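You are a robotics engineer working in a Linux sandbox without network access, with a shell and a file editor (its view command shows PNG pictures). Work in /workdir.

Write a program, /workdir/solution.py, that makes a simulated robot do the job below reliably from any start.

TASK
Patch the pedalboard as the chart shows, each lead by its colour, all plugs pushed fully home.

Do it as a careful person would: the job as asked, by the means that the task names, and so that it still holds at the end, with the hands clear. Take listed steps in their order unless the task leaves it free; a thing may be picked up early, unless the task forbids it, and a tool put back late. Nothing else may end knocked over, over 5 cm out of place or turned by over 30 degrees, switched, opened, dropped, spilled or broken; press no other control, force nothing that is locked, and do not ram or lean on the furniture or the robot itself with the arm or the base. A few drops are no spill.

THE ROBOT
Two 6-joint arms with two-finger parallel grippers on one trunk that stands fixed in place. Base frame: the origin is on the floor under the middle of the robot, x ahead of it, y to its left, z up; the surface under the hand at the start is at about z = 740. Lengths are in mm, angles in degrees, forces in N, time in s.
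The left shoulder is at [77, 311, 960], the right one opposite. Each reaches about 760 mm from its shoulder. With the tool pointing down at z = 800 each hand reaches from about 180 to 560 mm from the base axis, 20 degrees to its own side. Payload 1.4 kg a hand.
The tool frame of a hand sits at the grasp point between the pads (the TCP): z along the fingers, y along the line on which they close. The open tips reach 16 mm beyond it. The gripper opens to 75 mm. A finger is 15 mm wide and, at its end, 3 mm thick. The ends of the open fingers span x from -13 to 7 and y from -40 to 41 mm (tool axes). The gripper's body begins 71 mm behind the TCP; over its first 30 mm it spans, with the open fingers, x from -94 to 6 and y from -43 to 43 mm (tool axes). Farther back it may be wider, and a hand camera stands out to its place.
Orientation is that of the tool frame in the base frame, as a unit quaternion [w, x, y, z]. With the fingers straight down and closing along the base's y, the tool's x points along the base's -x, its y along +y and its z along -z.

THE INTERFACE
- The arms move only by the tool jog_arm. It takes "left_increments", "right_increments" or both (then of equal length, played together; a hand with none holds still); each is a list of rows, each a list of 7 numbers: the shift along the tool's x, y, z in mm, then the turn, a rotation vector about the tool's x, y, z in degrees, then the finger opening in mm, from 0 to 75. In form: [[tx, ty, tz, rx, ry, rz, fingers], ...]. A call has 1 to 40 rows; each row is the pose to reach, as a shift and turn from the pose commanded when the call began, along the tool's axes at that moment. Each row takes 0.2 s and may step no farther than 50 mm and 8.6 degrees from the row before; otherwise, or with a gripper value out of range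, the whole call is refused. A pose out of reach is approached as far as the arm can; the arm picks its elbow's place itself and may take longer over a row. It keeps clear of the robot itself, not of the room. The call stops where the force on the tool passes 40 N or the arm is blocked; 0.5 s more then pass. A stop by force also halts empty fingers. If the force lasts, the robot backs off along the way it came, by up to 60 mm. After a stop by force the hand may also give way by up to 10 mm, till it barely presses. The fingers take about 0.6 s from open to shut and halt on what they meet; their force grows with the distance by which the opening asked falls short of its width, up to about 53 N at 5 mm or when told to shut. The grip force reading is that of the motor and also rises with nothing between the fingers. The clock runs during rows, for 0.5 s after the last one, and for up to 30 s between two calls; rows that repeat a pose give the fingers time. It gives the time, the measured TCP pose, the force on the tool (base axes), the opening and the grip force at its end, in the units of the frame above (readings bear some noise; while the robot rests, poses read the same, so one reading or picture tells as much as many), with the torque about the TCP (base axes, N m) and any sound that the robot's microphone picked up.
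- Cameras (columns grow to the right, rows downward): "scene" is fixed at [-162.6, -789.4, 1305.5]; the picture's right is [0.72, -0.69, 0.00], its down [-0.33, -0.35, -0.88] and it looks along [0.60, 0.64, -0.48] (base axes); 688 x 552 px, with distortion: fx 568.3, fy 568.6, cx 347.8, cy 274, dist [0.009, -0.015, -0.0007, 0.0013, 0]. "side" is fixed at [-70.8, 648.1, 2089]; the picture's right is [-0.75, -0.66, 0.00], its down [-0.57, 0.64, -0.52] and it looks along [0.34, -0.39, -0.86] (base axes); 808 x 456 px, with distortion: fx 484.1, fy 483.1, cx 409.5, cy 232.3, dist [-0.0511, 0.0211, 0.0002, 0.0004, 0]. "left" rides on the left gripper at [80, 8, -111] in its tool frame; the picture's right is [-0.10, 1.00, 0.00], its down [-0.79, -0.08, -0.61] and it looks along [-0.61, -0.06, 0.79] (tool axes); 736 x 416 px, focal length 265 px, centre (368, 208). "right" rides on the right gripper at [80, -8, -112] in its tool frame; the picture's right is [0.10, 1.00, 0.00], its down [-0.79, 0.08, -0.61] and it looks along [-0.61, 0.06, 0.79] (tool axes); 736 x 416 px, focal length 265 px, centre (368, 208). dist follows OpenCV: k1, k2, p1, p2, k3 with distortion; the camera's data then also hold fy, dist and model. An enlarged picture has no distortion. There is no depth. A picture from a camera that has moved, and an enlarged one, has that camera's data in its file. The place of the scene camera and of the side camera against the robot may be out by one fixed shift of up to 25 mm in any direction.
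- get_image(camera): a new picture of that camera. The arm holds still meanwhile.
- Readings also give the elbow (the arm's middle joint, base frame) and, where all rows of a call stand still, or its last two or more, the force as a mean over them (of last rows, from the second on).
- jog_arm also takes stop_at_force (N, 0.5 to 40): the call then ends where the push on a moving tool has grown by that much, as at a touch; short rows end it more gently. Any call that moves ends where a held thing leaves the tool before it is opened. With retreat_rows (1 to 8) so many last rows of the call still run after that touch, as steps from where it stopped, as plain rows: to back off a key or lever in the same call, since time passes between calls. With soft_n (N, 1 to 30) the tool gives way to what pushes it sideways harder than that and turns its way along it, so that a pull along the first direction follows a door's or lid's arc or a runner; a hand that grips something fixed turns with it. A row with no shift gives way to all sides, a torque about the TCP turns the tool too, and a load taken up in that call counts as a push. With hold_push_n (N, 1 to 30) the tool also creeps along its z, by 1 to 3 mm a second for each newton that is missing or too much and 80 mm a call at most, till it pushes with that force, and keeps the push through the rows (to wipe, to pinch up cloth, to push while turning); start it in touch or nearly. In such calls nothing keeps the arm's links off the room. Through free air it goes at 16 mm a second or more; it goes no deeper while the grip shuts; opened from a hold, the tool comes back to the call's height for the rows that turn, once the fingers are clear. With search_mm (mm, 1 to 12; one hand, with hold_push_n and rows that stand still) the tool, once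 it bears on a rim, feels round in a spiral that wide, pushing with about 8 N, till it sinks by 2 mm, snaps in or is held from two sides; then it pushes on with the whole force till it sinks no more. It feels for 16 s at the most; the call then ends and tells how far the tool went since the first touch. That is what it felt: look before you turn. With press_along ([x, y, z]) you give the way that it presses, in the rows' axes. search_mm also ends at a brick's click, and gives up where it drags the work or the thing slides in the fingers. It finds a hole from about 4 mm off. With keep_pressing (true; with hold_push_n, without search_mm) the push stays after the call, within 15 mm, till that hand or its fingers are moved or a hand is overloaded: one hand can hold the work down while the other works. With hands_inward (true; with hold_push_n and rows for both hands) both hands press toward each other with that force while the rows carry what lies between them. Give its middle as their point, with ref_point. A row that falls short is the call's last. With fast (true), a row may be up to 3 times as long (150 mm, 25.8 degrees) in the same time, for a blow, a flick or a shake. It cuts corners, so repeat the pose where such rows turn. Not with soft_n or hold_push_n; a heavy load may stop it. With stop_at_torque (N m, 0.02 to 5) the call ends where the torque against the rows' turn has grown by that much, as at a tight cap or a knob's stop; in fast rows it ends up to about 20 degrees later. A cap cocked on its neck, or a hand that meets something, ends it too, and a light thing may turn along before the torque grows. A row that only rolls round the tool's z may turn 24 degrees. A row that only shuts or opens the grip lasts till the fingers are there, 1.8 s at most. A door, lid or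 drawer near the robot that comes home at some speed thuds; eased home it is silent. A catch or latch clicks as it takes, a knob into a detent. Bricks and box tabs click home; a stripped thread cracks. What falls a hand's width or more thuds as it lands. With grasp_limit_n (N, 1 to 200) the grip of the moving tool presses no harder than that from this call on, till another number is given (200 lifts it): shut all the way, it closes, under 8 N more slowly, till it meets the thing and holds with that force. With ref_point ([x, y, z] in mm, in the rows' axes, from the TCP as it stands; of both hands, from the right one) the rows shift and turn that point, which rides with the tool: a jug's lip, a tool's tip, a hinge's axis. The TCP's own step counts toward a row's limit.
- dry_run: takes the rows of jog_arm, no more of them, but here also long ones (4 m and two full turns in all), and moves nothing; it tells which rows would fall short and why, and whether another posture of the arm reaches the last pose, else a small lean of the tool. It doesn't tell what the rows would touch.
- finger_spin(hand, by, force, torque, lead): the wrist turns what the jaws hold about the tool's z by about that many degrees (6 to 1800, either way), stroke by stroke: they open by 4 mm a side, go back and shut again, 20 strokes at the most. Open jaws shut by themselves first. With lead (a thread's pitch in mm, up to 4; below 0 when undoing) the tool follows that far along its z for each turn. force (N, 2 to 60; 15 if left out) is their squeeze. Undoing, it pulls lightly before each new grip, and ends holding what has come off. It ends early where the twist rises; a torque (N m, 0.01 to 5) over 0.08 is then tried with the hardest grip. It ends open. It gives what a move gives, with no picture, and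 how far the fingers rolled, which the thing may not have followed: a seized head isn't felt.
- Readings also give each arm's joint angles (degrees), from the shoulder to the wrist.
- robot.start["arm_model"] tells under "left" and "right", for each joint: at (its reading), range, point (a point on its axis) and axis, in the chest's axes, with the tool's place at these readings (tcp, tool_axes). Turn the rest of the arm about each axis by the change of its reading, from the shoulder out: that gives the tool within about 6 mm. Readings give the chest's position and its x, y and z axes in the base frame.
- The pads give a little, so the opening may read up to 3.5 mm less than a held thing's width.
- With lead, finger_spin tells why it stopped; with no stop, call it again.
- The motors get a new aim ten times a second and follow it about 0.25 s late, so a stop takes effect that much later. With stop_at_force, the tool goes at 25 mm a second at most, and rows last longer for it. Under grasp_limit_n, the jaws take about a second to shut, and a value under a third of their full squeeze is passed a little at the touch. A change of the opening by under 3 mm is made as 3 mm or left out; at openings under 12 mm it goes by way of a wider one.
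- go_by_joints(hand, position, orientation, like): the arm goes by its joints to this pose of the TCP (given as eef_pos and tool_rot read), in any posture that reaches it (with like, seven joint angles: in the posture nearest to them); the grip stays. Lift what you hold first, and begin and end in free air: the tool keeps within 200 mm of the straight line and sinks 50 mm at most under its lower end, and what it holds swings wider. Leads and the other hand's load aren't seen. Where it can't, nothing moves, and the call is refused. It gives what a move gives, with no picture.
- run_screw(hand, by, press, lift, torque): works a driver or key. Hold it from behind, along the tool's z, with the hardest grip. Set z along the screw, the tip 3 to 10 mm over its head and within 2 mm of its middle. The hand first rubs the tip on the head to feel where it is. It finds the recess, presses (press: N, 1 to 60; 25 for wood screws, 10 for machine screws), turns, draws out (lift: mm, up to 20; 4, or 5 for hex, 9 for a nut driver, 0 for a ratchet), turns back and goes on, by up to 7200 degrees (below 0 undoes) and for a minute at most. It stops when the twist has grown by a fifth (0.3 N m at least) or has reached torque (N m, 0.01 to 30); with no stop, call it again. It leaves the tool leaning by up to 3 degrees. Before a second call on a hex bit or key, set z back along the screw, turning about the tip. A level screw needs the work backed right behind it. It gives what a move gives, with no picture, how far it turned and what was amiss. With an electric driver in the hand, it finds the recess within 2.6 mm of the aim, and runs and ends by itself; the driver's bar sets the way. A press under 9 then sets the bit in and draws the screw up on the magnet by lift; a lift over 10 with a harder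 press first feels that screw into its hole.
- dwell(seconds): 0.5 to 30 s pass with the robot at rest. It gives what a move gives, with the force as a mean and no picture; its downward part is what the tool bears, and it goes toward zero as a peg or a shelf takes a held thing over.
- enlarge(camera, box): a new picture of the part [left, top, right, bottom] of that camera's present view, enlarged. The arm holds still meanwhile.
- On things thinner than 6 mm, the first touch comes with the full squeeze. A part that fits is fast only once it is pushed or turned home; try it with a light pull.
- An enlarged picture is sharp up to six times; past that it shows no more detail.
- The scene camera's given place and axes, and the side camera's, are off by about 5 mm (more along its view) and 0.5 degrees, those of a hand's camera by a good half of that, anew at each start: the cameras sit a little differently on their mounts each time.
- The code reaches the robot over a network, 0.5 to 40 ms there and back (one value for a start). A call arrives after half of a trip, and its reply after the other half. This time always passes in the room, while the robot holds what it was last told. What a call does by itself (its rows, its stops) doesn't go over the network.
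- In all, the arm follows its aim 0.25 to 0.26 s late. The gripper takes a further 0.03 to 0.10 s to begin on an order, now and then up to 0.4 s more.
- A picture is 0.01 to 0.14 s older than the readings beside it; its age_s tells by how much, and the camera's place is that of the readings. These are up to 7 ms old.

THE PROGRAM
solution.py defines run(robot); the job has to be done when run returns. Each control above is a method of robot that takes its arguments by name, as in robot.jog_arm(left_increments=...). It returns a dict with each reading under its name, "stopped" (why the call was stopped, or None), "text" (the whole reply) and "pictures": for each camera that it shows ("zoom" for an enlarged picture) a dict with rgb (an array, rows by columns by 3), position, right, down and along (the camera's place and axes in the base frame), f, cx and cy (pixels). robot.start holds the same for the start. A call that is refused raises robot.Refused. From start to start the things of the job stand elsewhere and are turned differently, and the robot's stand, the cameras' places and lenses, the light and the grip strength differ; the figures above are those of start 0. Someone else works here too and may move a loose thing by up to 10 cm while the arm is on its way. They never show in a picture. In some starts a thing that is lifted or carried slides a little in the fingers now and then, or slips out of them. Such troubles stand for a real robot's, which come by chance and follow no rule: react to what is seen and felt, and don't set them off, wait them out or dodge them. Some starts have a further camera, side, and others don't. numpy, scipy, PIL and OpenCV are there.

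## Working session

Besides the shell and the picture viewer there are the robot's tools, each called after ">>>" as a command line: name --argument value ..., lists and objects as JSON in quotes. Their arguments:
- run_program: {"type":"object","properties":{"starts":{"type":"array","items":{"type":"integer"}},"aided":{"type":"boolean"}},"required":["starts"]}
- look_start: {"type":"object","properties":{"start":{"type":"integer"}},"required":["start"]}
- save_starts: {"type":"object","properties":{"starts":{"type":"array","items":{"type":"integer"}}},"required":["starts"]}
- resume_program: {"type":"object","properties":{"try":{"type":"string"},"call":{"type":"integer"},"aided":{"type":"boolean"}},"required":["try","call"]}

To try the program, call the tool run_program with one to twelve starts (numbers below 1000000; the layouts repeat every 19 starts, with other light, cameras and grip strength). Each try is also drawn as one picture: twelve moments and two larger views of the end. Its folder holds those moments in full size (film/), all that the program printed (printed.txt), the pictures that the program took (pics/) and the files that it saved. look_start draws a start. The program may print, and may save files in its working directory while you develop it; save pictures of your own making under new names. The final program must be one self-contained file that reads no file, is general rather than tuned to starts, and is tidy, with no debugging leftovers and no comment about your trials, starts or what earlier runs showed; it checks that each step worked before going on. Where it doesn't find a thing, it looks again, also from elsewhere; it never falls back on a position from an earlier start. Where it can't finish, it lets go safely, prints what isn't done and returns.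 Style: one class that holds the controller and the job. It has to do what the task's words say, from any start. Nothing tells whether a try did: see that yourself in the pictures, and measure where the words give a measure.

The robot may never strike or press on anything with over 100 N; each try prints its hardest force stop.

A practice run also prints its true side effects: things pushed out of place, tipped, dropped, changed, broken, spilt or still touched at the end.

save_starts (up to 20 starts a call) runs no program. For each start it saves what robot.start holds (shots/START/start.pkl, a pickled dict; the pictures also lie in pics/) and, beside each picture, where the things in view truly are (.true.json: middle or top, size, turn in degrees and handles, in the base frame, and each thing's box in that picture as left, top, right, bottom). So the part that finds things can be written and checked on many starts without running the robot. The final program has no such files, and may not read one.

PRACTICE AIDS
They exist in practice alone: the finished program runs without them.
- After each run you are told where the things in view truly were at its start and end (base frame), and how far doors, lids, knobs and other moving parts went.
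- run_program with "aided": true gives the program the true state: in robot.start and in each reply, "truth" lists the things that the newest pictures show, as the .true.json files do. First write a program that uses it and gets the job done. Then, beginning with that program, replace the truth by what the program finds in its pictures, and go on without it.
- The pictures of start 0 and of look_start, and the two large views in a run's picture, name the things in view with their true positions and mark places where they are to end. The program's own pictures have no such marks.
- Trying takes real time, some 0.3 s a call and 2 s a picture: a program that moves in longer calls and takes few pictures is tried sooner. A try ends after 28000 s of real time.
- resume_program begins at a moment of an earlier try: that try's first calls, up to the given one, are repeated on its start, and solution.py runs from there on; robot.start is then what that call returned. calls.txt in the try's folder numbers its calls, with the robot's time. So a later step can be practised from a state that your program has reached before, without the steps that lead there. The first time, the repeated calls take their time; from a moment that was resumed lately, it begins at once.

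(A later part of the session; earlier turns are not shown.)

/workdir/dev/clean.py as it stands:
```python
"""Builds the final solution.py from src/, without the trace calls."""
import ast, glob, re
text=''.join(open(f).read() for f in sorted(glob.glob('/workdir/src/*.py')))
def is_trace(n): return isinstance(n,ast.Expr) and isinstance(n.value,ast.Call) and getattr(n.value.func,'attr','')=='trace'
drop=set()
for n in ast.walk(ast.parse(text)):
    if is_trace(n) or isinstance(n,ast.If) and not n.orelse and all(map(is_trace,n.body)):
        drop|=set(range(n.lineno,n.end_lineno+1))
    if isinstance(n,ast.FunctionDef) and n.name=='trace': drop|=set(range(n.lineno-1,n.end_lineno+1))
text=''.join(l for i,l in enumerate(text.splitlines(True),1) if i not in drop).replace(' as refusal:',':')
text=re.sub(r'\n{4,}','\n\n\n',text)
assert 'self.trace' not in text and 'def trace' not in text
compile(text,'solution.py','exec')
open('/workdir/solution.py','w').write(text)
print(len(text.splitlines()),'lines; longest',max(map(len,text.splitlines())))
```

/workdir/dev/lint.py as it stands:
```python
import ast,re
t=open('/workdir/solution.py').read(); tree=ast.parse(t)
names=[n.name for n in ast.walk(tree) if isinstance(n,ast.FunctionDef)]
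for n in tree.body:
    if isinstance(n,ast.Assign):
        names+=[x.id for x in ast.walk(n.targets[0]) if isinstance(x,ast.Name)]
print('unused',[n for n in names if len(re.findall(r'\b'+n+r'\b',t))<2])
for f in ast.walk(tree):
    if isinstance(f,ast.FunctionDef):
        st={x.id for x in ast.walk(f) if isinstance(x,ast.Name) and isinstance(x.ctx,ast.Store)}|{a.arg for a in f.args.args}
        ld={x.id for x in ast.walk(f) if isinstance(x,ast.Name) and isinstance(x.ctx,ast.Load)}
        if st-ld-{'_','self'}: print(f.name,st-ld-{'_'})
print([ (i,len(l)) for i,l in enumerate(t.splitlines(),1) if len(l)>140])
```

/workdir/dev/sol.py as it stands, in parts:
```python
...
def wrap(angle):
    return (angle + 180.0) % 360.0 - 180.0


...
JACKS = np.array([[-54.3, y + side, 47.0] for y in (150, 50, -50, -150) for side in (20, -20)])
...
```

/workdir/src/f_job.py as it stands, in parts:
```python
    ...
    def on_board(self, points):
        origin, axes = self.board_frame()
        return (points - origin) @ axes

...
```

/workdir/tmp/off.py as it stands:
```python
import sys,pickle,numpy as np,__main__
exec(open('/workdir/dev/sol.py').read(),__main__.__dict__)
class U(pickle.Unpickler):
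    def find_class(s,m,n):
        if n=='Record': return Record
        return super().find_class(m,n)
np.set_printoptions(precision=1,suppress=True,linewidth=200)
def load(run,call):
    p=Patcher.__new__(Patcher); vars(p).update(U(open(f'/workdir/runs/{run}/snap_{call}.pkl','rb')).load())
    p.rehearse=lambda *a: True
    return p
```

```bash
cd /workdir && grep -v "\] look\|\] board view\|\] board step\|\] centre\|\] settle\|^right hand\|TRUE\|\] push \|\] enter\|\] hold \|\] aim\|SNAP\|guess\|inspect\|shove\|NOTE\|holding" runs/068_start182/log.txt | awk -F'[][]' '($2>1815 && $2<2290) || ($2>2855 && $2<3180)' | cut -c1-150 | awk '!/rehearsal/ || (++n%6==0)' | head -80; awk '$1==858||$1==1860||$1==2239||$1==2280||$1==2860||$1==3128' runs/068_start182/calls.txt; python3 tmp/sheet.py 068_start182 600 2600 15 wide | cut -c1-50
```

```text
[1816] tugging w=1.2 rise=0
[1820] tugging w=2.2 rise=15
[1860] examine place=[ 266.91 -548.84  749.32] yaw=148.47 slope=0.65 score=0.9 share=0.83 crossed=0
[1861] examine place=[ 287.27 -511.71  751.98] yaw=148.15 slope=1.34 score=0.9 share=0.9 crossed=0
[1861] located colour=green plugs=[(array([ 267., -549.,  749.]), 148), (array([ 287., -512.,  752.]), 148)] over=set()
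[1867] examine place=[ 267.25 -547.8   751.46] yaw=148.36 slope=1.14 score=0.89 share=0.87 crossed=0
[1877] examine place=[ 266.63 -549.24  751.98] yaw=148.09 slope=0.67 score=0.8 share=0.83 crossed=0
[1883] straddle crossed=0 crossings=0
[1884] examine place=[ 266.35 -548.83  751.02] yaw=148.13 slope=0.22 score=0.76 share=0.9 crossed=0
[1889] picked w=12.8 F=[-0.2  0.8  2.7] place=[ 0.71  0.   11.13] way=[ 0.94 -0.   -0.34] sense=-1 lean=20 pinned=False
[1895] lay touch=[ 440.   -512.52  747.07] way=75.0
[1972] examine place=[ 462.7  -301.32  750.46] yaw=-157.07 slope=2.57 score=0.9 share=0.9 crossed=0
[1973] examine place=[ 522.46 -191.55  748.99] yaw=99.64 slope=-8.49 score=0.9 share=0.77 crossed=0
[1973] located colour=green plugs=[(array([ 463., -301.,  750.]), -157), (array([ 522., -192.,  749.]), 100)] over=set()
[1979] examine place=[ 461.94 -302.55  748.16] yaw=-157.51 slope=1.03 score=0.89 share=0.93 crossed=0
[1985] examine place=[ 462.92 -300.37  748.13] yaw=-157.17 slope=0.38 score=0.8 share=0.97 crossed=0
[1989] straddle crossed=0 crossings=0
[1990] examine place=[ 462.93 -299.37  747.83] yaw=-157.05 slope=0.17 score=0.78 share=0.9 crossed=0
[1995] picked w=12.8 F=[ 0.4 -0.5  1.9] place=[ 0.54  0.   12.16] way=[ 0.94  0.   -0.34] sense=-1 lean=20 pinned=False
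[2001] lay touch=[ 440.   -512.52  747.07] way=75.0
[2084] examine place=[ 522.65 -189.04  750.29] yaw=84.29 slope=-4.44 score=0.9 share=0.71 crossed=0
[2085] examine place=[ 626.04 -327.95  747.82] yaw=-19.98 slope=-4.54 score=0.9 share=0.77 crossed=0
[2085] located colour=green plugs=[(array([ 523., -189.,  750.]), 84), (array([ 626., -328.,  748.]), -20)] over=set()
[2086] plan hand=right colour=green lean=18 jack=4
[2091] examine place=[ 525.47 -185.97  749.28] yaw=84.89 slope=-3.58 score=0.9 share=0.9 crossed=0
[2097] examine place=[ 526.07 -185.61  749.57] yaw=84.95 slope=-3.2 score=0.89 share=0.94 crossed=0
[2105] straddle crossed=0 crossings=0
[2106] examine place=[ 526.22 -186.08  749.76] yaw=84.83 slope=-3.06 score=0.9 share=0.9 crossed=0
[2111] picked w=12.7 F=[0.8 0.4 2.3] place=[-3.54  0.   13.6 ] way=[-0.95 -0.    0.3 ] sense=1 lean=18 pinned=False
[2197] rehearsal text=left hand would fall short: row 2.. (row 2: the arm would meet the other arm; short by 110.0 mm and 15.0 degrees; no clear postu
[2203] rehearsal text=left hand would fall short: row 2.. (row 2: the arm would meet the other arm; short by 172.0 mm and 23.0 degrees; no clear postu
[2248] rehearsal text=right hand would fall short: row 12.. (row 12: the arm would meet the robot's body; short by 20.0 mm and 2.0 degrees; no clear p
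[2248] no way start=[332.05 -17.06 853.23] stop=[ 194.63 -278.85  900.  ]
[2253] no way start=[332.05 -17.06 853.23] stop=[ 194.63 -278.85  900.  ]
[2258] examine place=[367.68 -58.45 747.52] yaw=64.0 slope=12.0 score=0.6 share=0.0 crossed=0
[2263] examine place=[ 346.87 -134.27  747.06] yaw=-68.96 slope=12.68 score=0.62 share=0.0 crossed=4
[2268] examine place=[ 404.41 -220.29  753.53] yaw=-94.82 slope=-12.9 score=0.75 share=0.2 crossed=0
[2269] examine place=[ 353.71 -108.92  746.47] yaw=-62.86 slope=0.41 score=0.7 share=0.0 crossed=1
[2270] examine place=[ 324.81 -106.56  747.41] yaw=144.0 slope=12.0 score=0.63 share=0.0 crossed=16
[2271] examine found=None
[2276] examine place=[ 392.65 -203.58  754.1 ] yaw=-80.17 slope=-14.21 score=0.88 share=0.45 crossed=0
[2276] located colour=green plugs=[(array([ 393., -204.,  754.]), -80)] over=set()
[2864] examine place=[289.38 -63.76 749.25] yaw=60.15 slope=-2.34 score=0.9 share=0.91 crossed=1
[2864] located colour=yellow plugs=[(array([289., -64., 749.]), 60)] over={'green'}
[2869] examine place=[ 397.78 -210.58  753.69] yaw=-94.12 slope=15.13 score=0.84 share=0.28 crossed=0
[2870] examine found=None
[2875] examine place=[ 372.41 -117.55  745.79] yaw=-64.46 slope=-0.21 score=0.74 share=0.0 crossed=0
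[2876] examine place=[ 414.98 -228.05  747.04] yaw=-110.87 slope=-11.16 score=0.7 share=0.0 crossed=0
[2877] examine place=[ 341.54 -115.56  747.49] yaw=-171.74 slope=-0.64 score=0.62 share=0.0 crossed=26
[2882] examine place=[ 403.81 -225.39  746.4 ] yaw=-95.38 slope=-19.37 score=0.71 share=0.0 crossed=0
[2899] examine place=[ 434.25 -201.01  746.99] yaw=-126.99 slope=0.8 score=0.75 share=0.22 crossed=0
[2900] examine found=None
[2901] examine found=None
[2902] examine place=[383.94 -78.46 749.15] yaw=14.71 slope=-15.0 score=0.64 share=0.0 crossed=2
[2907] examine place=[ 340.83 -123.17  747.22] yaw=-74.03 slope=-16.98 score=0.64 share=0.0 crossed=8
[2912] examine place=[ 352.19 -134.39  746.62] yaw=-72.0 slope=0.0 score=0.74 share=0.0 crossed=3
[2913] examine found=None
[2918] examine place=[ 391.55 -208.18  747.04] yaw=-79.86 slope=11.98 score=0.86 share=0.28 crossed=0
[2919] examine place=[329.01 -88.77 747.26] yaw=-64.0 slope=0.0 score=0.65 share=0.0 crossed=0
[2924] examine place=[ 401.94 -174.33  747.07] yaw=-96.0 slope=0.0 score=0.69 share=0.0 crossed=0
[2925] examine place=[ 401.3  -158.08  748.5 ] yaw=81.8 slope=-9.94 score=0.63 share=0.0 crossed=0
[2930] examine place=[ 400.53 -216.11  747.39] yaw=-76.2 slope=-1.46 score=0.71 share=0.0 crossed=0
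[2931] examine place=[ 330.15 -100.86  747.04] yaw=-0.45 slope=-1.02 score=0.64 share=0.0 crossed=0
[2936] examine place=[ 418.01 -183.44  747.01] yaw=-108.92 slope=1.02 score=0.7 share=0.15 crossed=0
[2937] examine place=[ 399.29 -189.54  774.01] yaw=-102.59 slope=-11.05 score=0.63 share=0.23 crossed=0
[2942] rehearsal text=right hand would fall short: row 11.. (row 11: the arm would meet the robot's body; short by 8.0 mm and 1.0 degrees; another pos
[2949] examine place=[ 381.4  -213.93  783.39] yaw=-119.88 slope=-1.42 score=0.69 share=0.25 crossed=0
[2950] examine place=[ 429.47 -176.73  753.62] yaw=-112.03 slope=-12.43 score=0.68 share=0.27 crossed=0
[2957] located colour=green plugs=[] over=set()
[2969] examine place=[291.67 -60.94 753.45] yaw=60.69 slope=1.65 score=0.9 share=0.8 crossed=15
[2969] located colour=yellow plugs=[(array([292., -61., 753.]), 61)] over={'green'}
[2977] rehearsal text=right hand would fall short: row 32.. (row 32: the arm would meet the robot's body; short by 5.0 mm and 0.0 degrees; no clear po
[2983] rehearsal text=right hand would fall short: row 13 (row 13: the arm would meet the robot's body; short by 60.0 mm and 13.0 degrees; no clear po
[2989] rehearsal text=right hand would fall short: row 21.. (row 21: the arm would meet the robot's body; short by 14.0 mm and 0.0 degrees; no clear p
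[2995] rehearsal text=right hand would fall short: row 29.. (row 29: the arm would meet the robot's body; short by 7.0 mm and 0.0 degrees; no clear po
[3033] examine place=[291.31 -60.76 750.94] yaw=60.63 slope=2.48 score=0.9 share=0.85 crossed=16
[3033] located colour=yellow plugs=[(array([291., -61., 751.]), 61)] over={'green'}
[3038] examine place=[ 399.23 -208.33  747.76] yaw=-93.2 slope=12.6 score=0.84 share=0.27 crossed=0
[3039] examine place=[313.48 -97.31 747.35] yaw=-176.0 slope=0.0 score=0.67 share=0.0 crossed=24
[3044] examine place=[ 418.99 -228.71  746.24] yaw=-114.59 slope=-14.5 score=0.73 share=0.0 crossed=0
858 689.2 s enlarge
1860 1418.3 s enlarge
2239 1726.3 s enlarge
2280 1749.0 s get_image
2860 2262.3 s dry_run
3128 2441.5 s get_image
472 472
157 [(745, 600), (857, 689), (896, 722), (901, 725
```

View /workdir/tmp/v.jpg

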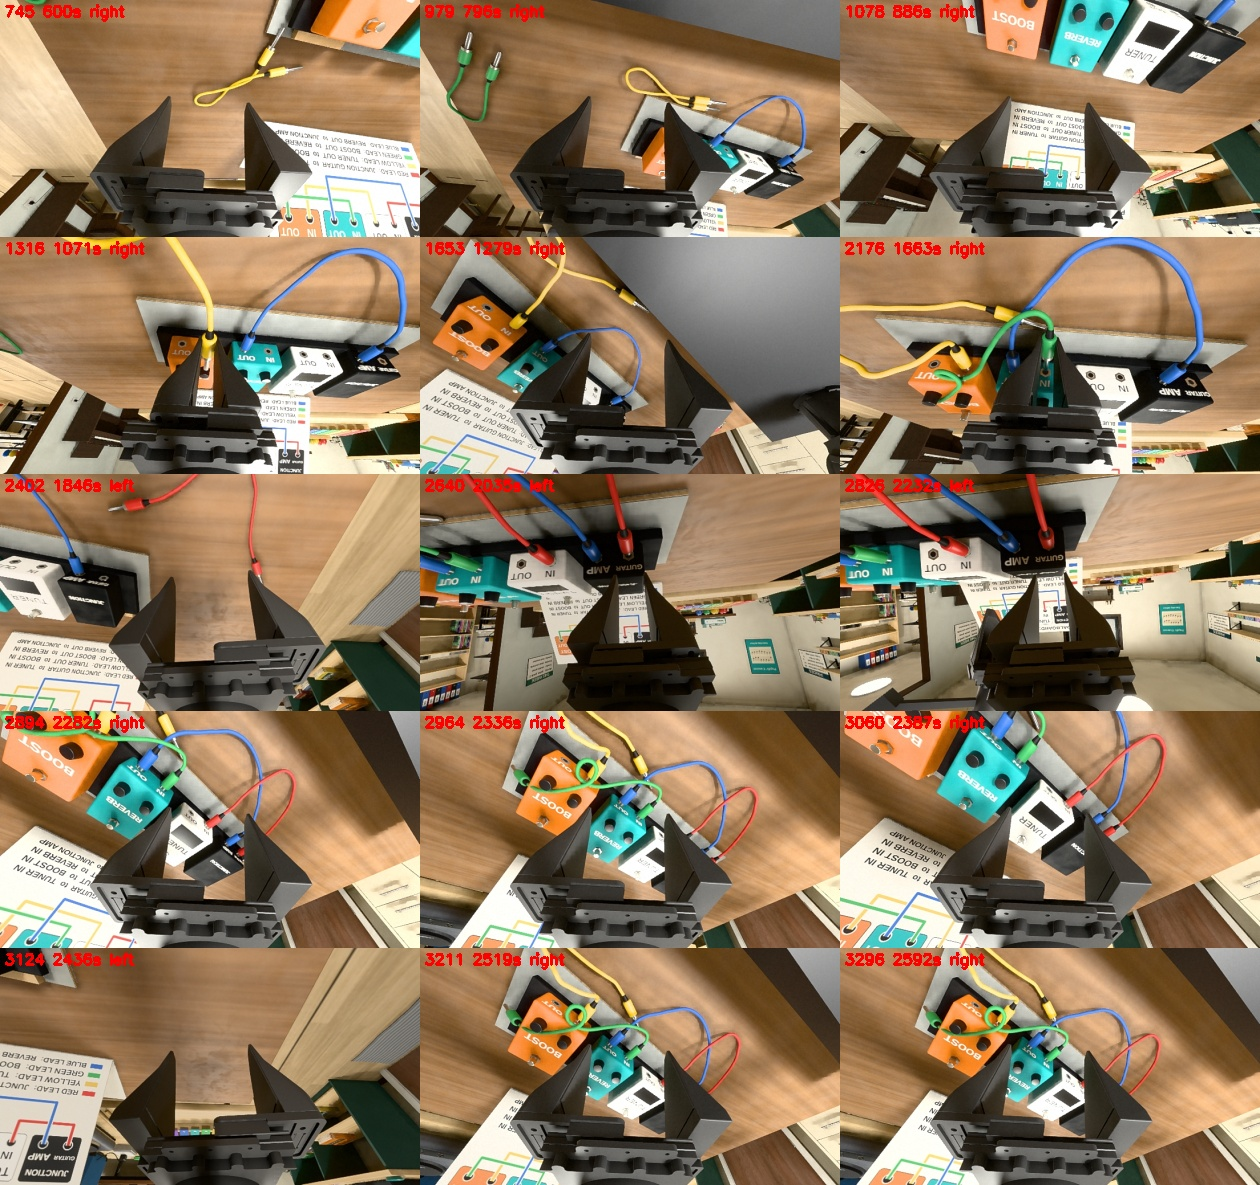

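```bash
cd /workdir && sed -n '/    def restage/,/    def trail_lead/p' src/f_job.py; cat > tmp/mine.py <<'E'
import glob,re,sys
exec(open('/workdir/tmp/off.py').read())
rows=[]
for d in sorted(glob.glob('runs/0[4-9]*_start*')):
    if int(d.split('/')[1][:3])<44: continue
    try: L=open(d+'/log.txt').read().split('\n')
    except: continue
    if len(L)<600: continue
    snaps={int(re.search(r'snap_(\d+)',f).group(1)) for f in glob.glob(d+'/snap_*.pkl')}
    ev=[]; 
    for l in L:
        m=re.match(r'\[(\d+)\] (located|plan|trail|tug |stage|SNAP plug_in|SNAP drive_home)(.*)',l)
        if m: ev.append((int(m[1]),m[2],m[3]))
    for i,(c,k,t) in enumerate(ev):
        if k!='located': continue
        col=re.search(r'colour=(\w+)',t)[1]
        P=[(np.array([float(v) for v in a.split(',')]),int(b)) for a,b in re.findall(r'array\(\[([^\]]*)\]\), (-?\d+)',t)]
        nxt=[]
        for e in ev[i+1:]:
            if e[1]=='located': break
            nxt.append(e)
        if len(P)==2 and any(e[1]=='SNAP drive_home' for e in nxt):
            pl=[e for e in nxt if e[1]=='plan']
            if not pl: continue
            jack=int(re.search(r'jack=(\d)',pl[0][2])[1]); trail=any(e[1]=='trail' for e in nxt)
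            sc=[e[0] for e in nxt if e[1]=='SNAP plug_in'][0]
            if sc not in snaps: continue
            p=load(d.split('/')[1],sc)
            got=p.reached_for[col][-1]
            P.sort(key=lambda q:np.linalg.norm(q[0]-got))
            later=[e for e in ev[i+1:] if e[1]=='located' and 'colour='+col in e[2]]
            end=later[-1][0] if later else c
            tugs=sum(e[1]=='tug ' and c<e[0]<=later[min(len(later)-1,15)][0]+100 for e in ev) if later else 0
            first=re.findall(r'array\(\[([^\]]*)\]\), (-?\d+)',later[0][2]) if later else []
            res=(p.on_board(np.array([float(v) for v in first[0][0].split(',')]))[:2]-[0,JACKS[jack,1]]).round() if first else None
            rows.append(dict(run=d[5:],col=col,jack=jack,other=p.on_board(P[1][0])[:2],oyaw=round(wrap(P[1][1]-p.state[-1])),held=p.on_board(P[0][0])[:2],hyaw=round(wrap(P[0][1]-p.state[-1])),trail=trail,rounds=len(later),tugs=tugs,res=res,bx=p.state[-4],ox=P[1][0][0]))
pickle.dump(rows,open('tmp/rows.pkl','wb')); print(len(rows))
for r in rows:
    if r['rounds']>2 or r['tugs']: print(r['run'],r['col'],r['jack'],'other',r['other'].round(),r['oyaw'],'x',r['ox'],'held',r['held'].round(),r['hyaw'],'trail' if r['trail'] else '',r['rounds'],r['tugs'],r['res'])
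E
python3 tmp/mine.py
```

```text
    def restage(self, plugs, jacks):
        """Moves a lead so that its plugs can be taken from behind; tells whether there was a way to try."""
        options = []
        for plug, arm, sense, lean in product(plugs, self.arms.values(), (-1, 1), (20, 30, 10, 40, 0, -12)):
            if plug.free and self.can_grasp(arm, plug, sense, lean):
                others = [other.place for other in plugs if other is not plug]
                curl = np.sign(np.cross(plug.way, others[0] - plug.place)[2]) if others else SIDE[arm.hand]
                cost = (self.grasp_cost(arm, plug, sense, lean) + abs(lean - 22) / 15 + 1.5 * (curl != SIDE[arm.hand])
                        + np.linalg.norm((plug.place - arm.points[0])[:2]) / 150)
                options.append((cost, arm, plug, sense, lean, curl))
        for arm, plug, sense, lean, curl in cheapest(options):
            if self.can_get_to(arm, *self.grasp_pose(plug, sense, lean)):
                self.setbacks[plug.colour] += 1
                if self.pick(arm, plug, sense, lean) and not (len(jacks) == 2 and self.lay_lead(arm, curl)):
                    self.set_down(arm)
                return True
        return False

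    def lay_lead(self, arm, curl):
        """Lifts the whole lead and lays it across in front of the board, where its own bend turns both pins to the board.

        Curl is 1 if the cable bends round to the left of the held plug, and -1 if to the right. Tells whether it was laid.
        """
        colour, side, options = arm.held.colour, SIDE[arm.hand], []
        for x, y, slant in product(range(240, 441, 25), range(0, 571, 30), (-30, -15, 0, 15)):
            touch = np.array([x, self.state[-3] + side * y, TABLE + RADIUS])
            way = toward(curl * (slant - 90))
            end = touch + 340 * way
            ends = np.vstack([self.footprint(end, way, range(-20, 51, 10), (0, 12, 24)),
                              self.footprint(touch, way, range(0, 131, 10), (0, 15, 30))])
            if min(end[0], x) < 235 or max(abs(touch[1]), abs(end[1])) > 620 or self.headroom(ends - RADIUS * UP, 8) < 0:
                continue
            outer = max(side * self.on_board(np.array([touch, end]))[:, 1])
            cost = (100 * self.crowding(ends, colour) + abs(outer - 360) / 60 + abs(slant + 10) / 20
                    + 40 * self.crowding(self.footprint(touch, way, range(130, 320, 10), (0, 20, 40)), colour)
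                    + max(0, 340 - x) / 40 + max(0, 280 - end[0]) / 25)
            options.append((cost, touch, way))
        for touch, way in cheapest(options)[:60]:
            poses = self.laying_path(arm, touch, way)
            if poses:
                self.trace("lay", touch=touch, way=heading(way))
                if not self.carry(arm, poses, 18):
                    break
                self.lying[colour][:] = 0
                self.last_seen[colour] = [touch + 210 * way, touch + 60 * way, touch + 340 * way]
                self.release(arm, 40)
                return True
        return False

    def hoisting_path(self, arm, touch, way):
        """Poses, or None for those out of reach, that raise the lead till its other plug hangs over a spot, 95 mm behind this one."""
        start, poses = self.held_plug(arm), []
        for rise in (120, 220, 300):
            spots = (start.place + (touch - start.place) * share * [1, 1, 0] + rise * UP for share in np.arange(0, 1.1, 0.2))
            poses.append(next(filter(None, (self.nearest_holding(arm, spot, start.way) for spot in spots)), None))
        return poses + [self.nearest_holding(arm, touch + 95 * way + 348 * UP, way)]

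    def laying_path(self, arm, touch, way):
        """Poses that hoist the lead, touch its other plug down, and lay the cable along a way."""
        top = self.nearest_holding(arm, touch + 95 * way + 348 * UP, way)
        if top is None:
            return None
        poses = self.hoisting_path(arm, touch, unit((top[1] @ arm.held.way) * [1, 1, 0]))
        poses += [self.nearest_holding(arm, touch + out * way + rise * UP, way)
                  for out, rise in ((190, 300), (270, 235), (325, 160), (355, 83), (355, 28))]
        if any(pose is None for pose in poses):
            return None
        last = unit((poses[-1][1] @ arm.held.way) * [1, 1, 0])
        poses.append(self.pose_holding(arm.held, touch + 340 * way + 5 * UP, last))
        bulges_away = last @ way > 0.6 and last @ self.inward() > -0.68
        return poses if bulges_away and self.hand_fits(arm, *poses[-1], 40) and self.through(arm, poses) else None

    def trail_lead(self, arm, jack, other):
127
048_start67 blue 5 other [-23. 252.] 41 x 427.0 held [-149.  243.] 116  22 9 [-138.   67.]
048_start82 blue 5 other [-239.  397.] 44 x 337.0 held [-274.  163.] -64  4 1 [-232.  185.]
048_start89 blue 5 other [  4. 250.] 2 x 444.0 held [-150.  103.] -93  2 1 [-90. 276.]
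059_start118 red 2 other [-185. -244.] 142 x 299.0 held [-113. -467.] -102  10 4 [-229. -168.]
059_start126 blue 5 other [-133.  157.] -110 x 334.0 held [  3. 330.] 38  9 4 [-147.   12.]
068_start182 yellow 6 other [-207. -132.] 142 x 198.0 held [-146.  -83.] 112  23 17 [-242.   91.]
068_start182 green 4 other [ 263. -285.] -10 x 626.0 held [ 138. -165.] 94  3 5 [  13. -172.]
```

```bash
cd /workdir && python3 - <<'E'
exec(open('/workdir/tmp/off.py').read())
rows=pickle.load(open('tmp/rows.pkl','rb'))
n=0
for r in rows:
    boot=np.array([-96,JACKS[r['jack'],1]]); o=r['other']; d=np.linalg.norm(o-boot)
    left=boot+(o-boot)/d*min(d,270)
    line=np.linspace(boot,o,30)
    over=((line[:,0]>-56)&(abs(line[:,1])<215)).any()
    onb=(left[0]>-118)&(abs(left[1])<258)
    bad=r['rounds']>2 or r['tugs']>0
    if over or onb or r['ox']<250 or d<240 or bad: print(r['run'],r['col'],r['jack'],'other',o.round(),r['oyaw'],'d',round(d),'left',left.round(),'OVER' if over else '','ONB' if onb else '','x',r['ox'],'trail' if r['trail'] else '','BAD' if bad else '',r['rounds'],None if r['res'] is None else r['res']+[0,boot[1]])
    else: n+=1
print(n,sum(r['trail'] for r in rows))
E
```

```text
048_start67 blue 5 other [-23. 252.] 41 d 330 left [-36. 193.] OVER ONB x 427.0  BAD 22 [-138.   -3.]
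048_start67 red 2 other [-27. 234.] 9 d 178 left [-27. 234.] OVER ONB x 426.0   2 [-123.  107.]
048_start67 yellow 3 other [ -88. -251.] -13 d 281 left [ -89. -240.]  ONB x 381.0   1 [-115. -258.]
048_start68 blue 5 other [-44. 283.] 24 d 357 left [-56. 197.] OVER ONB x 422.0   1 [-165.   89.]
048_start68 yellow 6 other [ 133. -230.] 83 d 250 left [ 133. -230.] OVER ONB x 521.0   1 [  84. -226.]
048_start69 red 2 other [ 23. 337.] -13 d 293 left [ 14. 317.] OVER  x 453.0   2 [-95. 256.]
048_start71 blue 5 other [-78. 241.] 16 d 311 left [-80. 200.]  ONB x 426.0   1 [-170.   85.]
048_start71 yellow 6 other [-244. -123.] 84 d 148 left [-244. -123.]   x 278.0   1 [-214.  -17.]
048_start73 blue 5 other [-20. 429.] 16 d 504 left [-55. 197.] OVER ONB x 345.0   1 [-165.   89.]
048_start73 yellow 3 other [ -82. -399.] -38 d 430 left [ -87. -240.]  ONB x 396.0   1 [-173. -119.]
048_start73 red 2 other [ 41. 434.] 8 d 389 left [ -1. 323.] OVER  x 411.0   1 [-139.  209.]
048_start78 blue 1 other [ -14. -245.] -21 d 384 left [ -38. -134.] OVER ONB x 388.0   2 [-210.   31.]
048_start78 red 0 other [-143.   32.] -74 d 146 left [-143.   32.]   x 332.0 trail  1 [-174.    4.]
048_start78 yellow 3 other [  18. -307.] -6 d 356 left [  -9. -226.] OVER ONB x 410.0   1 [-107. -261.]
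048_start78 green 4 other [   1. -410.] -14 d 392 left [ -29. -292.] OVER  x 369.0   1 [-152. -175.]
048_start80 blue 5 other [-143.  148.] 32 d 223 left [-143.  148.]   x 439.0   1 [-173.   31.]
048_start80 green 4 other [ -13. -380.] -11 d 360 left [ -34. -293.] OVER  x 428.0   1 [-140. -172.]
048_start82 blue 5 other [-239.  397.] 44 d 489 left [-175.  188.]   x 337.0  BAD 4 [-232.  115.]
048_start82 green 4 other [  32. -311.] -3 d 309 left [  16. -276.] OVER  x 444.0   1 [-146. -177.]
048_start82 yellow 6 other [-150. -262.] 90 d 143 left [-150. -262.]   x 282.0 trail  1 [-137. -206.]
048_start84 blue 5 other [-46. 291.] 83 d 365 left [-59. 197.]  ONB x 382.0   1 [-144.   71.]
048_start84 yellow 3 other [-114. -419.] -49 d 449 left [-107. -240.]  ONB x 331.0   1 [-176. -128.]
048_start85 blue 5 other [-28. 296.] 16 d 372 left [-47. 195.] OVER ONB x 395.0   1 [-160.   79.]
048_start85 red 2 other [  7. 373.] 6 d 320 left [ -9. 326.] OVER  x 419.0   1 [-133.  211.]
048_start89 blue 5 other [  4. 250.] 2 d 335 left [-15. 188.] OVER ONB x 444.0  BAD 2 [-90. 206.]
048_start89 yellow 3 other [ -66. -253.] 0 d 285 left [ -68. -239.]  ONB x 487.0   1 [-167.  -93.]
050_start92 blue 5 other [247. 329.] 7 d 526 left [ 80. 135.] OVER ONB x 622.0   1 [-158.   45.]
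050_start92 yellow 3 other [ -89. -400.] -39 d 430 left [ -91. -240.]  ONB x 391.0   1 [-177. -123.]
050_start92 red 2 other [ 42. 435.] 8 d 390 left [ -1. 323.] OVER  x 410.0   1 [-139.  210.]
050_start99 yellow 3 other [ -60. -249.] -1 d 281 left [ -61. -238.]  ONB x 415.0   1 [-157. -126.]
050_start99 green 4 other [  -7. -377.] -10 d 358 left [ -29. -292.] OVER  x 430.0   1 [-138. -173.]
050_start99 red 0 other [-287.   27.] -90 d 239 left [-287.   27.]   x 278.0 trail  1 [-155.  297.]
059_start116 yellow 3 other [  16. -314.] 1 d 362 left [ -12. -227.] OVER ONB x 407.0   1 [-156. -131.]
059_start116 green 4 other [   9. -401.] -11 d 386 left [ -23. -290.] OVER  x 379.0   2 [-147. -174.]
059_start117 blue 5 other [ -90. -176.] -84 d 107 left [ -90. -176.]  ONB x 407.0   1 [-137. -214.]
059_start117 yellow 3 other [ -78. -337.] -21 d 367 left [ -83. -240.]  ONB x 436.0   1 [-163. -130.]
059_start118 yellow 3 other [ -17. -311.] -6 d 350 left [ -35. -233.] OVER ONB x 435.0   1 [-160. -131.]
059_start118 green 4 other [  -4. -371.] -9 d 353 left [ -26. -291.] OVER  x 434.0   1 [-140. -174.]
059_start118 red 2 other [-185. -244.] 142 d 327 left [-170. -190.]   x 299.0  BAD 10 [-229.  -98.]
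059_start124 blue 5 other [-157.  -63.] 74 d 62 left [-157.  -63.]   x 302.0   1 [-152.    3.]
059_start124 yellow 3 other [ -73. -331.] -27 d 362 left [ -79. -239.]  ONB x 400.0   1 [-160. -121.]
059_start126 blue 5 other [-133.  157.] -110 d 230 left [-133.  157.]   x 334.0  BAD 9 [-147.  -58.]
059_start126 red 2 other [ 31. 357.] -5 d 314 left [ 13. 317.] OVER  x 455.0   1 [-131.  211.]
059_start129 blue 5 other [-157. -184.] -81 d 129 left [-157. -184.]   x 374.0   1 [-172. -219.]
059_start130 blue 5 other [255. 315.] 2 d 521 left [ 86. 130.] OVER ONB x 629.0   1 [-155.   42.]
059_start130 yellow 3 other [ -92. -407.] -44 d 437 left [ -93. -240.]  ONB x 389.0   1 [-175. -122.]
059_start143 blue 1 other [-56. 251.] 84 d 127 left [-56. 251.]  ONB x 391.0   2 [-84. 259.]
059_start143 yellow 3 other [ -73. -333.] -28 d 364 left [ -79. -239.]  ONB x 397.0   1 [-159. -126.]
059_start143 red 2 other [-11. 316.] -7 d 260 left [-11. 316.] OVER  x 439.0   1 [-159.  173.]
068_start170 blue 5 other [ 13. 312.] 8 d 397 left [-22. 190.] OVER ONB x 417.0   1 [-132.  132.]
068_start170 yellow 3 other [-106. -387.] -34 d 417 left [-103. -240.]  ONB x 397.0   1 [-171. -125.]
068_start172 blue 5 other [-199.  -24.] 81 d 113 left [-199.  -24.]   x 327.0   1 [-197.   44.]
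068_start172 red 2 other [-86. 254.] -8 d 185 left [-86. 254.]  ONB x 429.0 trail  1 [-177.  196.]
068_start175 blue 5 other [-148.  140.] 19 d 216 left [-148.  140.]   x 429.0   1 [-175.   29.]
068_start175 yellow 3 other [ -44. -315.] -5 d 349 left [ -56. -237.]  ONB x 414.0   1 [-159. -130.]
068_start175 red 0 other [-298.   84.] -92 d 220 left [-298.   84.]   x 278.0 trail  1 [-163.  294.]
068_start178 green 7 other [-188. -202.] 110 d 97 left [-188. -202.]   x 298.0   1 [-217.  -46.]
068_start178 red 2 other [-289.   65.] -139 d 193 left [-289.   65.]   x 258.0 trail  1 [-175.  206.]
068_start181 blue 5 other [-158.  -59.] 68 d 63 left [-158.  -59.]   x 301.0   1 [-149.  -13.]
068_start181 yellow 3 other [ -74. -336.] -27 d 367 left [ -80. -239.]  ONB x 395.0   1 [-162. -127.]
068_start182 blue 5 other [-33. 290.] 15 d 366 left [-49. 196.] OVER ONB x 434.0   1 [-164.   87.]
068_start182 yellow 6 other [-207. -132.] 142 d 111 left [-207. -132.]   x 198.0  BAD 23 [-242.  -39.]
068_start182 green 4 other [ 263. -285.] -10 d 440 left [ 124. -186.] OVER ONB x 626.0  BAD 3 [  13. -202.]
068_start187 blue 1 other [134. 202.] -81 d 241 left [134. 202.] OVER ONB x 527.0   2 [ 83. 226.]
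068_start187 yellow 3 other [ -85. -400.] -40 d 430 left [ -89. -240.]  ONB x 394.0   2 [-174. -122.]
068_start200 blue 1 other [-132.   72.] -97 d 69 left [-132.   72.]   x 322.0   2 [-144.   57.]
068_start200 yellow 3 other [ -78. -332.] -26 d 363 left [ -83. -240.]  ONB x 390.0   1 [-161. -129.]
068_start200 red 2 other [-12. 315.] -12 d 259 left [-12. 315.] OVER  x 444.0   1 [-164.  174.]
068_start206 blue 5 other [-20. 466.] 22 d 542 left [-58. 197.]  ONB x 341.0   1 [-167.   87.]
068_start206 yellow 3 other [ -87. -400.] -39 d 430 left [ -90. -240.]  ONB x 392.0   1 [-173. -119.]
068_start206 red 2 other [ 33. 444.] 12 d 396 left [ -8. 325.] OVER  x 406.0   1 [-140.  212.]
068_start225 blue 5 other [-45. 249.] 23 d 323 left [-54. 197.] OVER ONB x 342.0   1 [-175.   49.]
068_start225 yellow 3 other [ -94. -401.] -40 d 431 left [ -95. -240.]  ONB x 387.0   2 [-177. -119.]
068_start225 red 2 other [ 47. 440.] 12 d 396 left [  1. 322.] OVER  x 412.0   1 [-139.  206.]
53 6
```

```bash
cd /workdir && cp -r src keep/src_v5a && sed -n '/    def holds(self/,/    def restage/p' src/f_job.py
```

```text
    def holds(self, arm):
        return arm.held is not None and 11 < self.width(arm) < 15.5

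    def check_hold(self, arm, view):
        """Measures in a view how a plug held by its rear sits in the fingers; tells whether it was made out."""
        view = self.in_tool(arm, view)
        starts = sorted(product((0, 5, -5, 10, -10, 15), (0, 9, -9, 18, -18)), key=lambda start: abs(start[0]) + 0.7 * abs(start[1]))
        best = best_fit((fit_plug(view, moved(arm.held, np.r_[slide * arm.held.way, 0, tilt]), [2, 0.7, 2, 1, 8], sides=False)
                         for slide, tilt in starts), 0.72)
        self.trace("hold", place=best.place, pitch=slope_of(best.way), share=best.share, view=view, plug=best)
        if best.share > 0.5:
            arm.held = best
        return best.share > 0.5

    @staticmethod
    def pose_holding(held, place, way):
        """The tool's pose that gives a held plug this place and way."""
        ahead, mine = held.sense * way, held.sense * held.way
        aside, across = unit(np.cross(UP, ahead)), unit(np.array([0, 1, 0]) - mine * mine[1])
        axes = np.array([ahead, aside, np.cross(ahead, aside)]).T @ np.array([mine, across, np.cross(mine, across)])
        return place - axes @ held.place, axes

    def nearest_holding(self, arm, place, way):
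        """Like pose_holding, but the plug turns less and tilts where the wrist cannot do it; or None."""
        axes = self.pose_holding(arm.held, place, way)[1]
        twist = wrap(yaw_of(axes) - self.bearing(arm, place))
        for less, tilt in sorted(product(np.arange(0, 1, 0.12), (0, 10, 20, 30)), key=lambda pair: 100 * pair[0] + pair[1]):
            eased = turn(-less * twist * UP) @ axes @ turn([0, -tilt, 0])
            if self.joints_for(arm, place - eased @ arm.held.place, eased, 3) is not None:
                return place - eased @ arm.held.place, eased
        return None

    def held_plug(self, arm):
        place, axes = self.pose(arm)
        return Record(colour=arm.held.colour, place=place + axes @ arm.held.place, way=axes @ arm.held.way, up=UP)

    def carry(self, arm, poses, pace=15):
        """Moves the held plug through these poses of the tool; tells whether it got there."""
        return self.tow(arm, poses, pace) and self.holds(arm)

    def release(self, arm, opening):
        """Opens the fingers and lifts them off the plug."""
        self.grip(arm, opening)
        arm.held = None
        any(self.move(arm, self.within_reach(arm, self.pose(arm)[0] + 50 * UP, step), pace=10) for step in (0, 10, 25))

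    def raise_plug(self, arm):
        """Lifts the held plug to a height at which it clears the board."""
        here = self.held_plug(arm)
        pose = self.nearest_holding(arm, np.r_[here.place[:2], TABLE + 100], here.way)
        return pose is not None and self.carry(arm, [pose])

    def set_down(self, arm):
        """Puts the held plug where a hand can take it to its jack, or else wherever it can."""
        colour, origin = arm.held.colour, arm.held.origin
        self.last_seen[colour] = [self.held_plug(arm).place, origin.place]
        if self.holds(arm):
            self.raise_plug(arm)
            for place, way in islice(chain(self.staging_spots(arm), [(origin.place, origin.way)]), 6):
                poses = [self.pose_holding(arm.held, place + rise * UP, way) for rise in (70, 5)]
                if not self.holds(arm) or self.carry(arm, poses):
                    break
            self.last_seen[colour].insert(0, self.held_plug(arm).place)
        self.release(arm, 40)

    # ------------------------------------------------------------ laying leads ready

    def restage(self, plugs, jacks):
```

```bash
cd /workdir && ls && ls src keep dev && wc -l src/* && diff -rq src keep/src_v5a; python3 dev/clean.py && python3 dev/lint.py; wc -l solution.py
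```

```text
__pycache__
dev
keep
pics
runs
shots
solution.py
src
start0
tmp
dev:
__pycache__
base.py
bfit.py
build.sh
clean.py
dbg.py
ed.py
lg.sh
lint.py
mont.py
sol.py
tools.py

keep:
c_read_old.py
src_v1
src_v2
src_v3
src_v4
src_v5a
v1.py
v2.py
v3.py
v4.py

src:
a_geom.py
b_board.py
c_plug.py
c_read.py
d_const.py
e_class.py
f_job.py
g_main.py
   133 src/a_geom.py
   212 src/b_board.py
   167 src/c_plug.py
    46 src/c_read.py
    66 src/d_const.py
   378 src/e_class.py
   947 src/f_job.py
     4 src/g_main.py
  1953 total
1915 lines; longest 140
unused ['__init__']
[]
1915 solution.py
```

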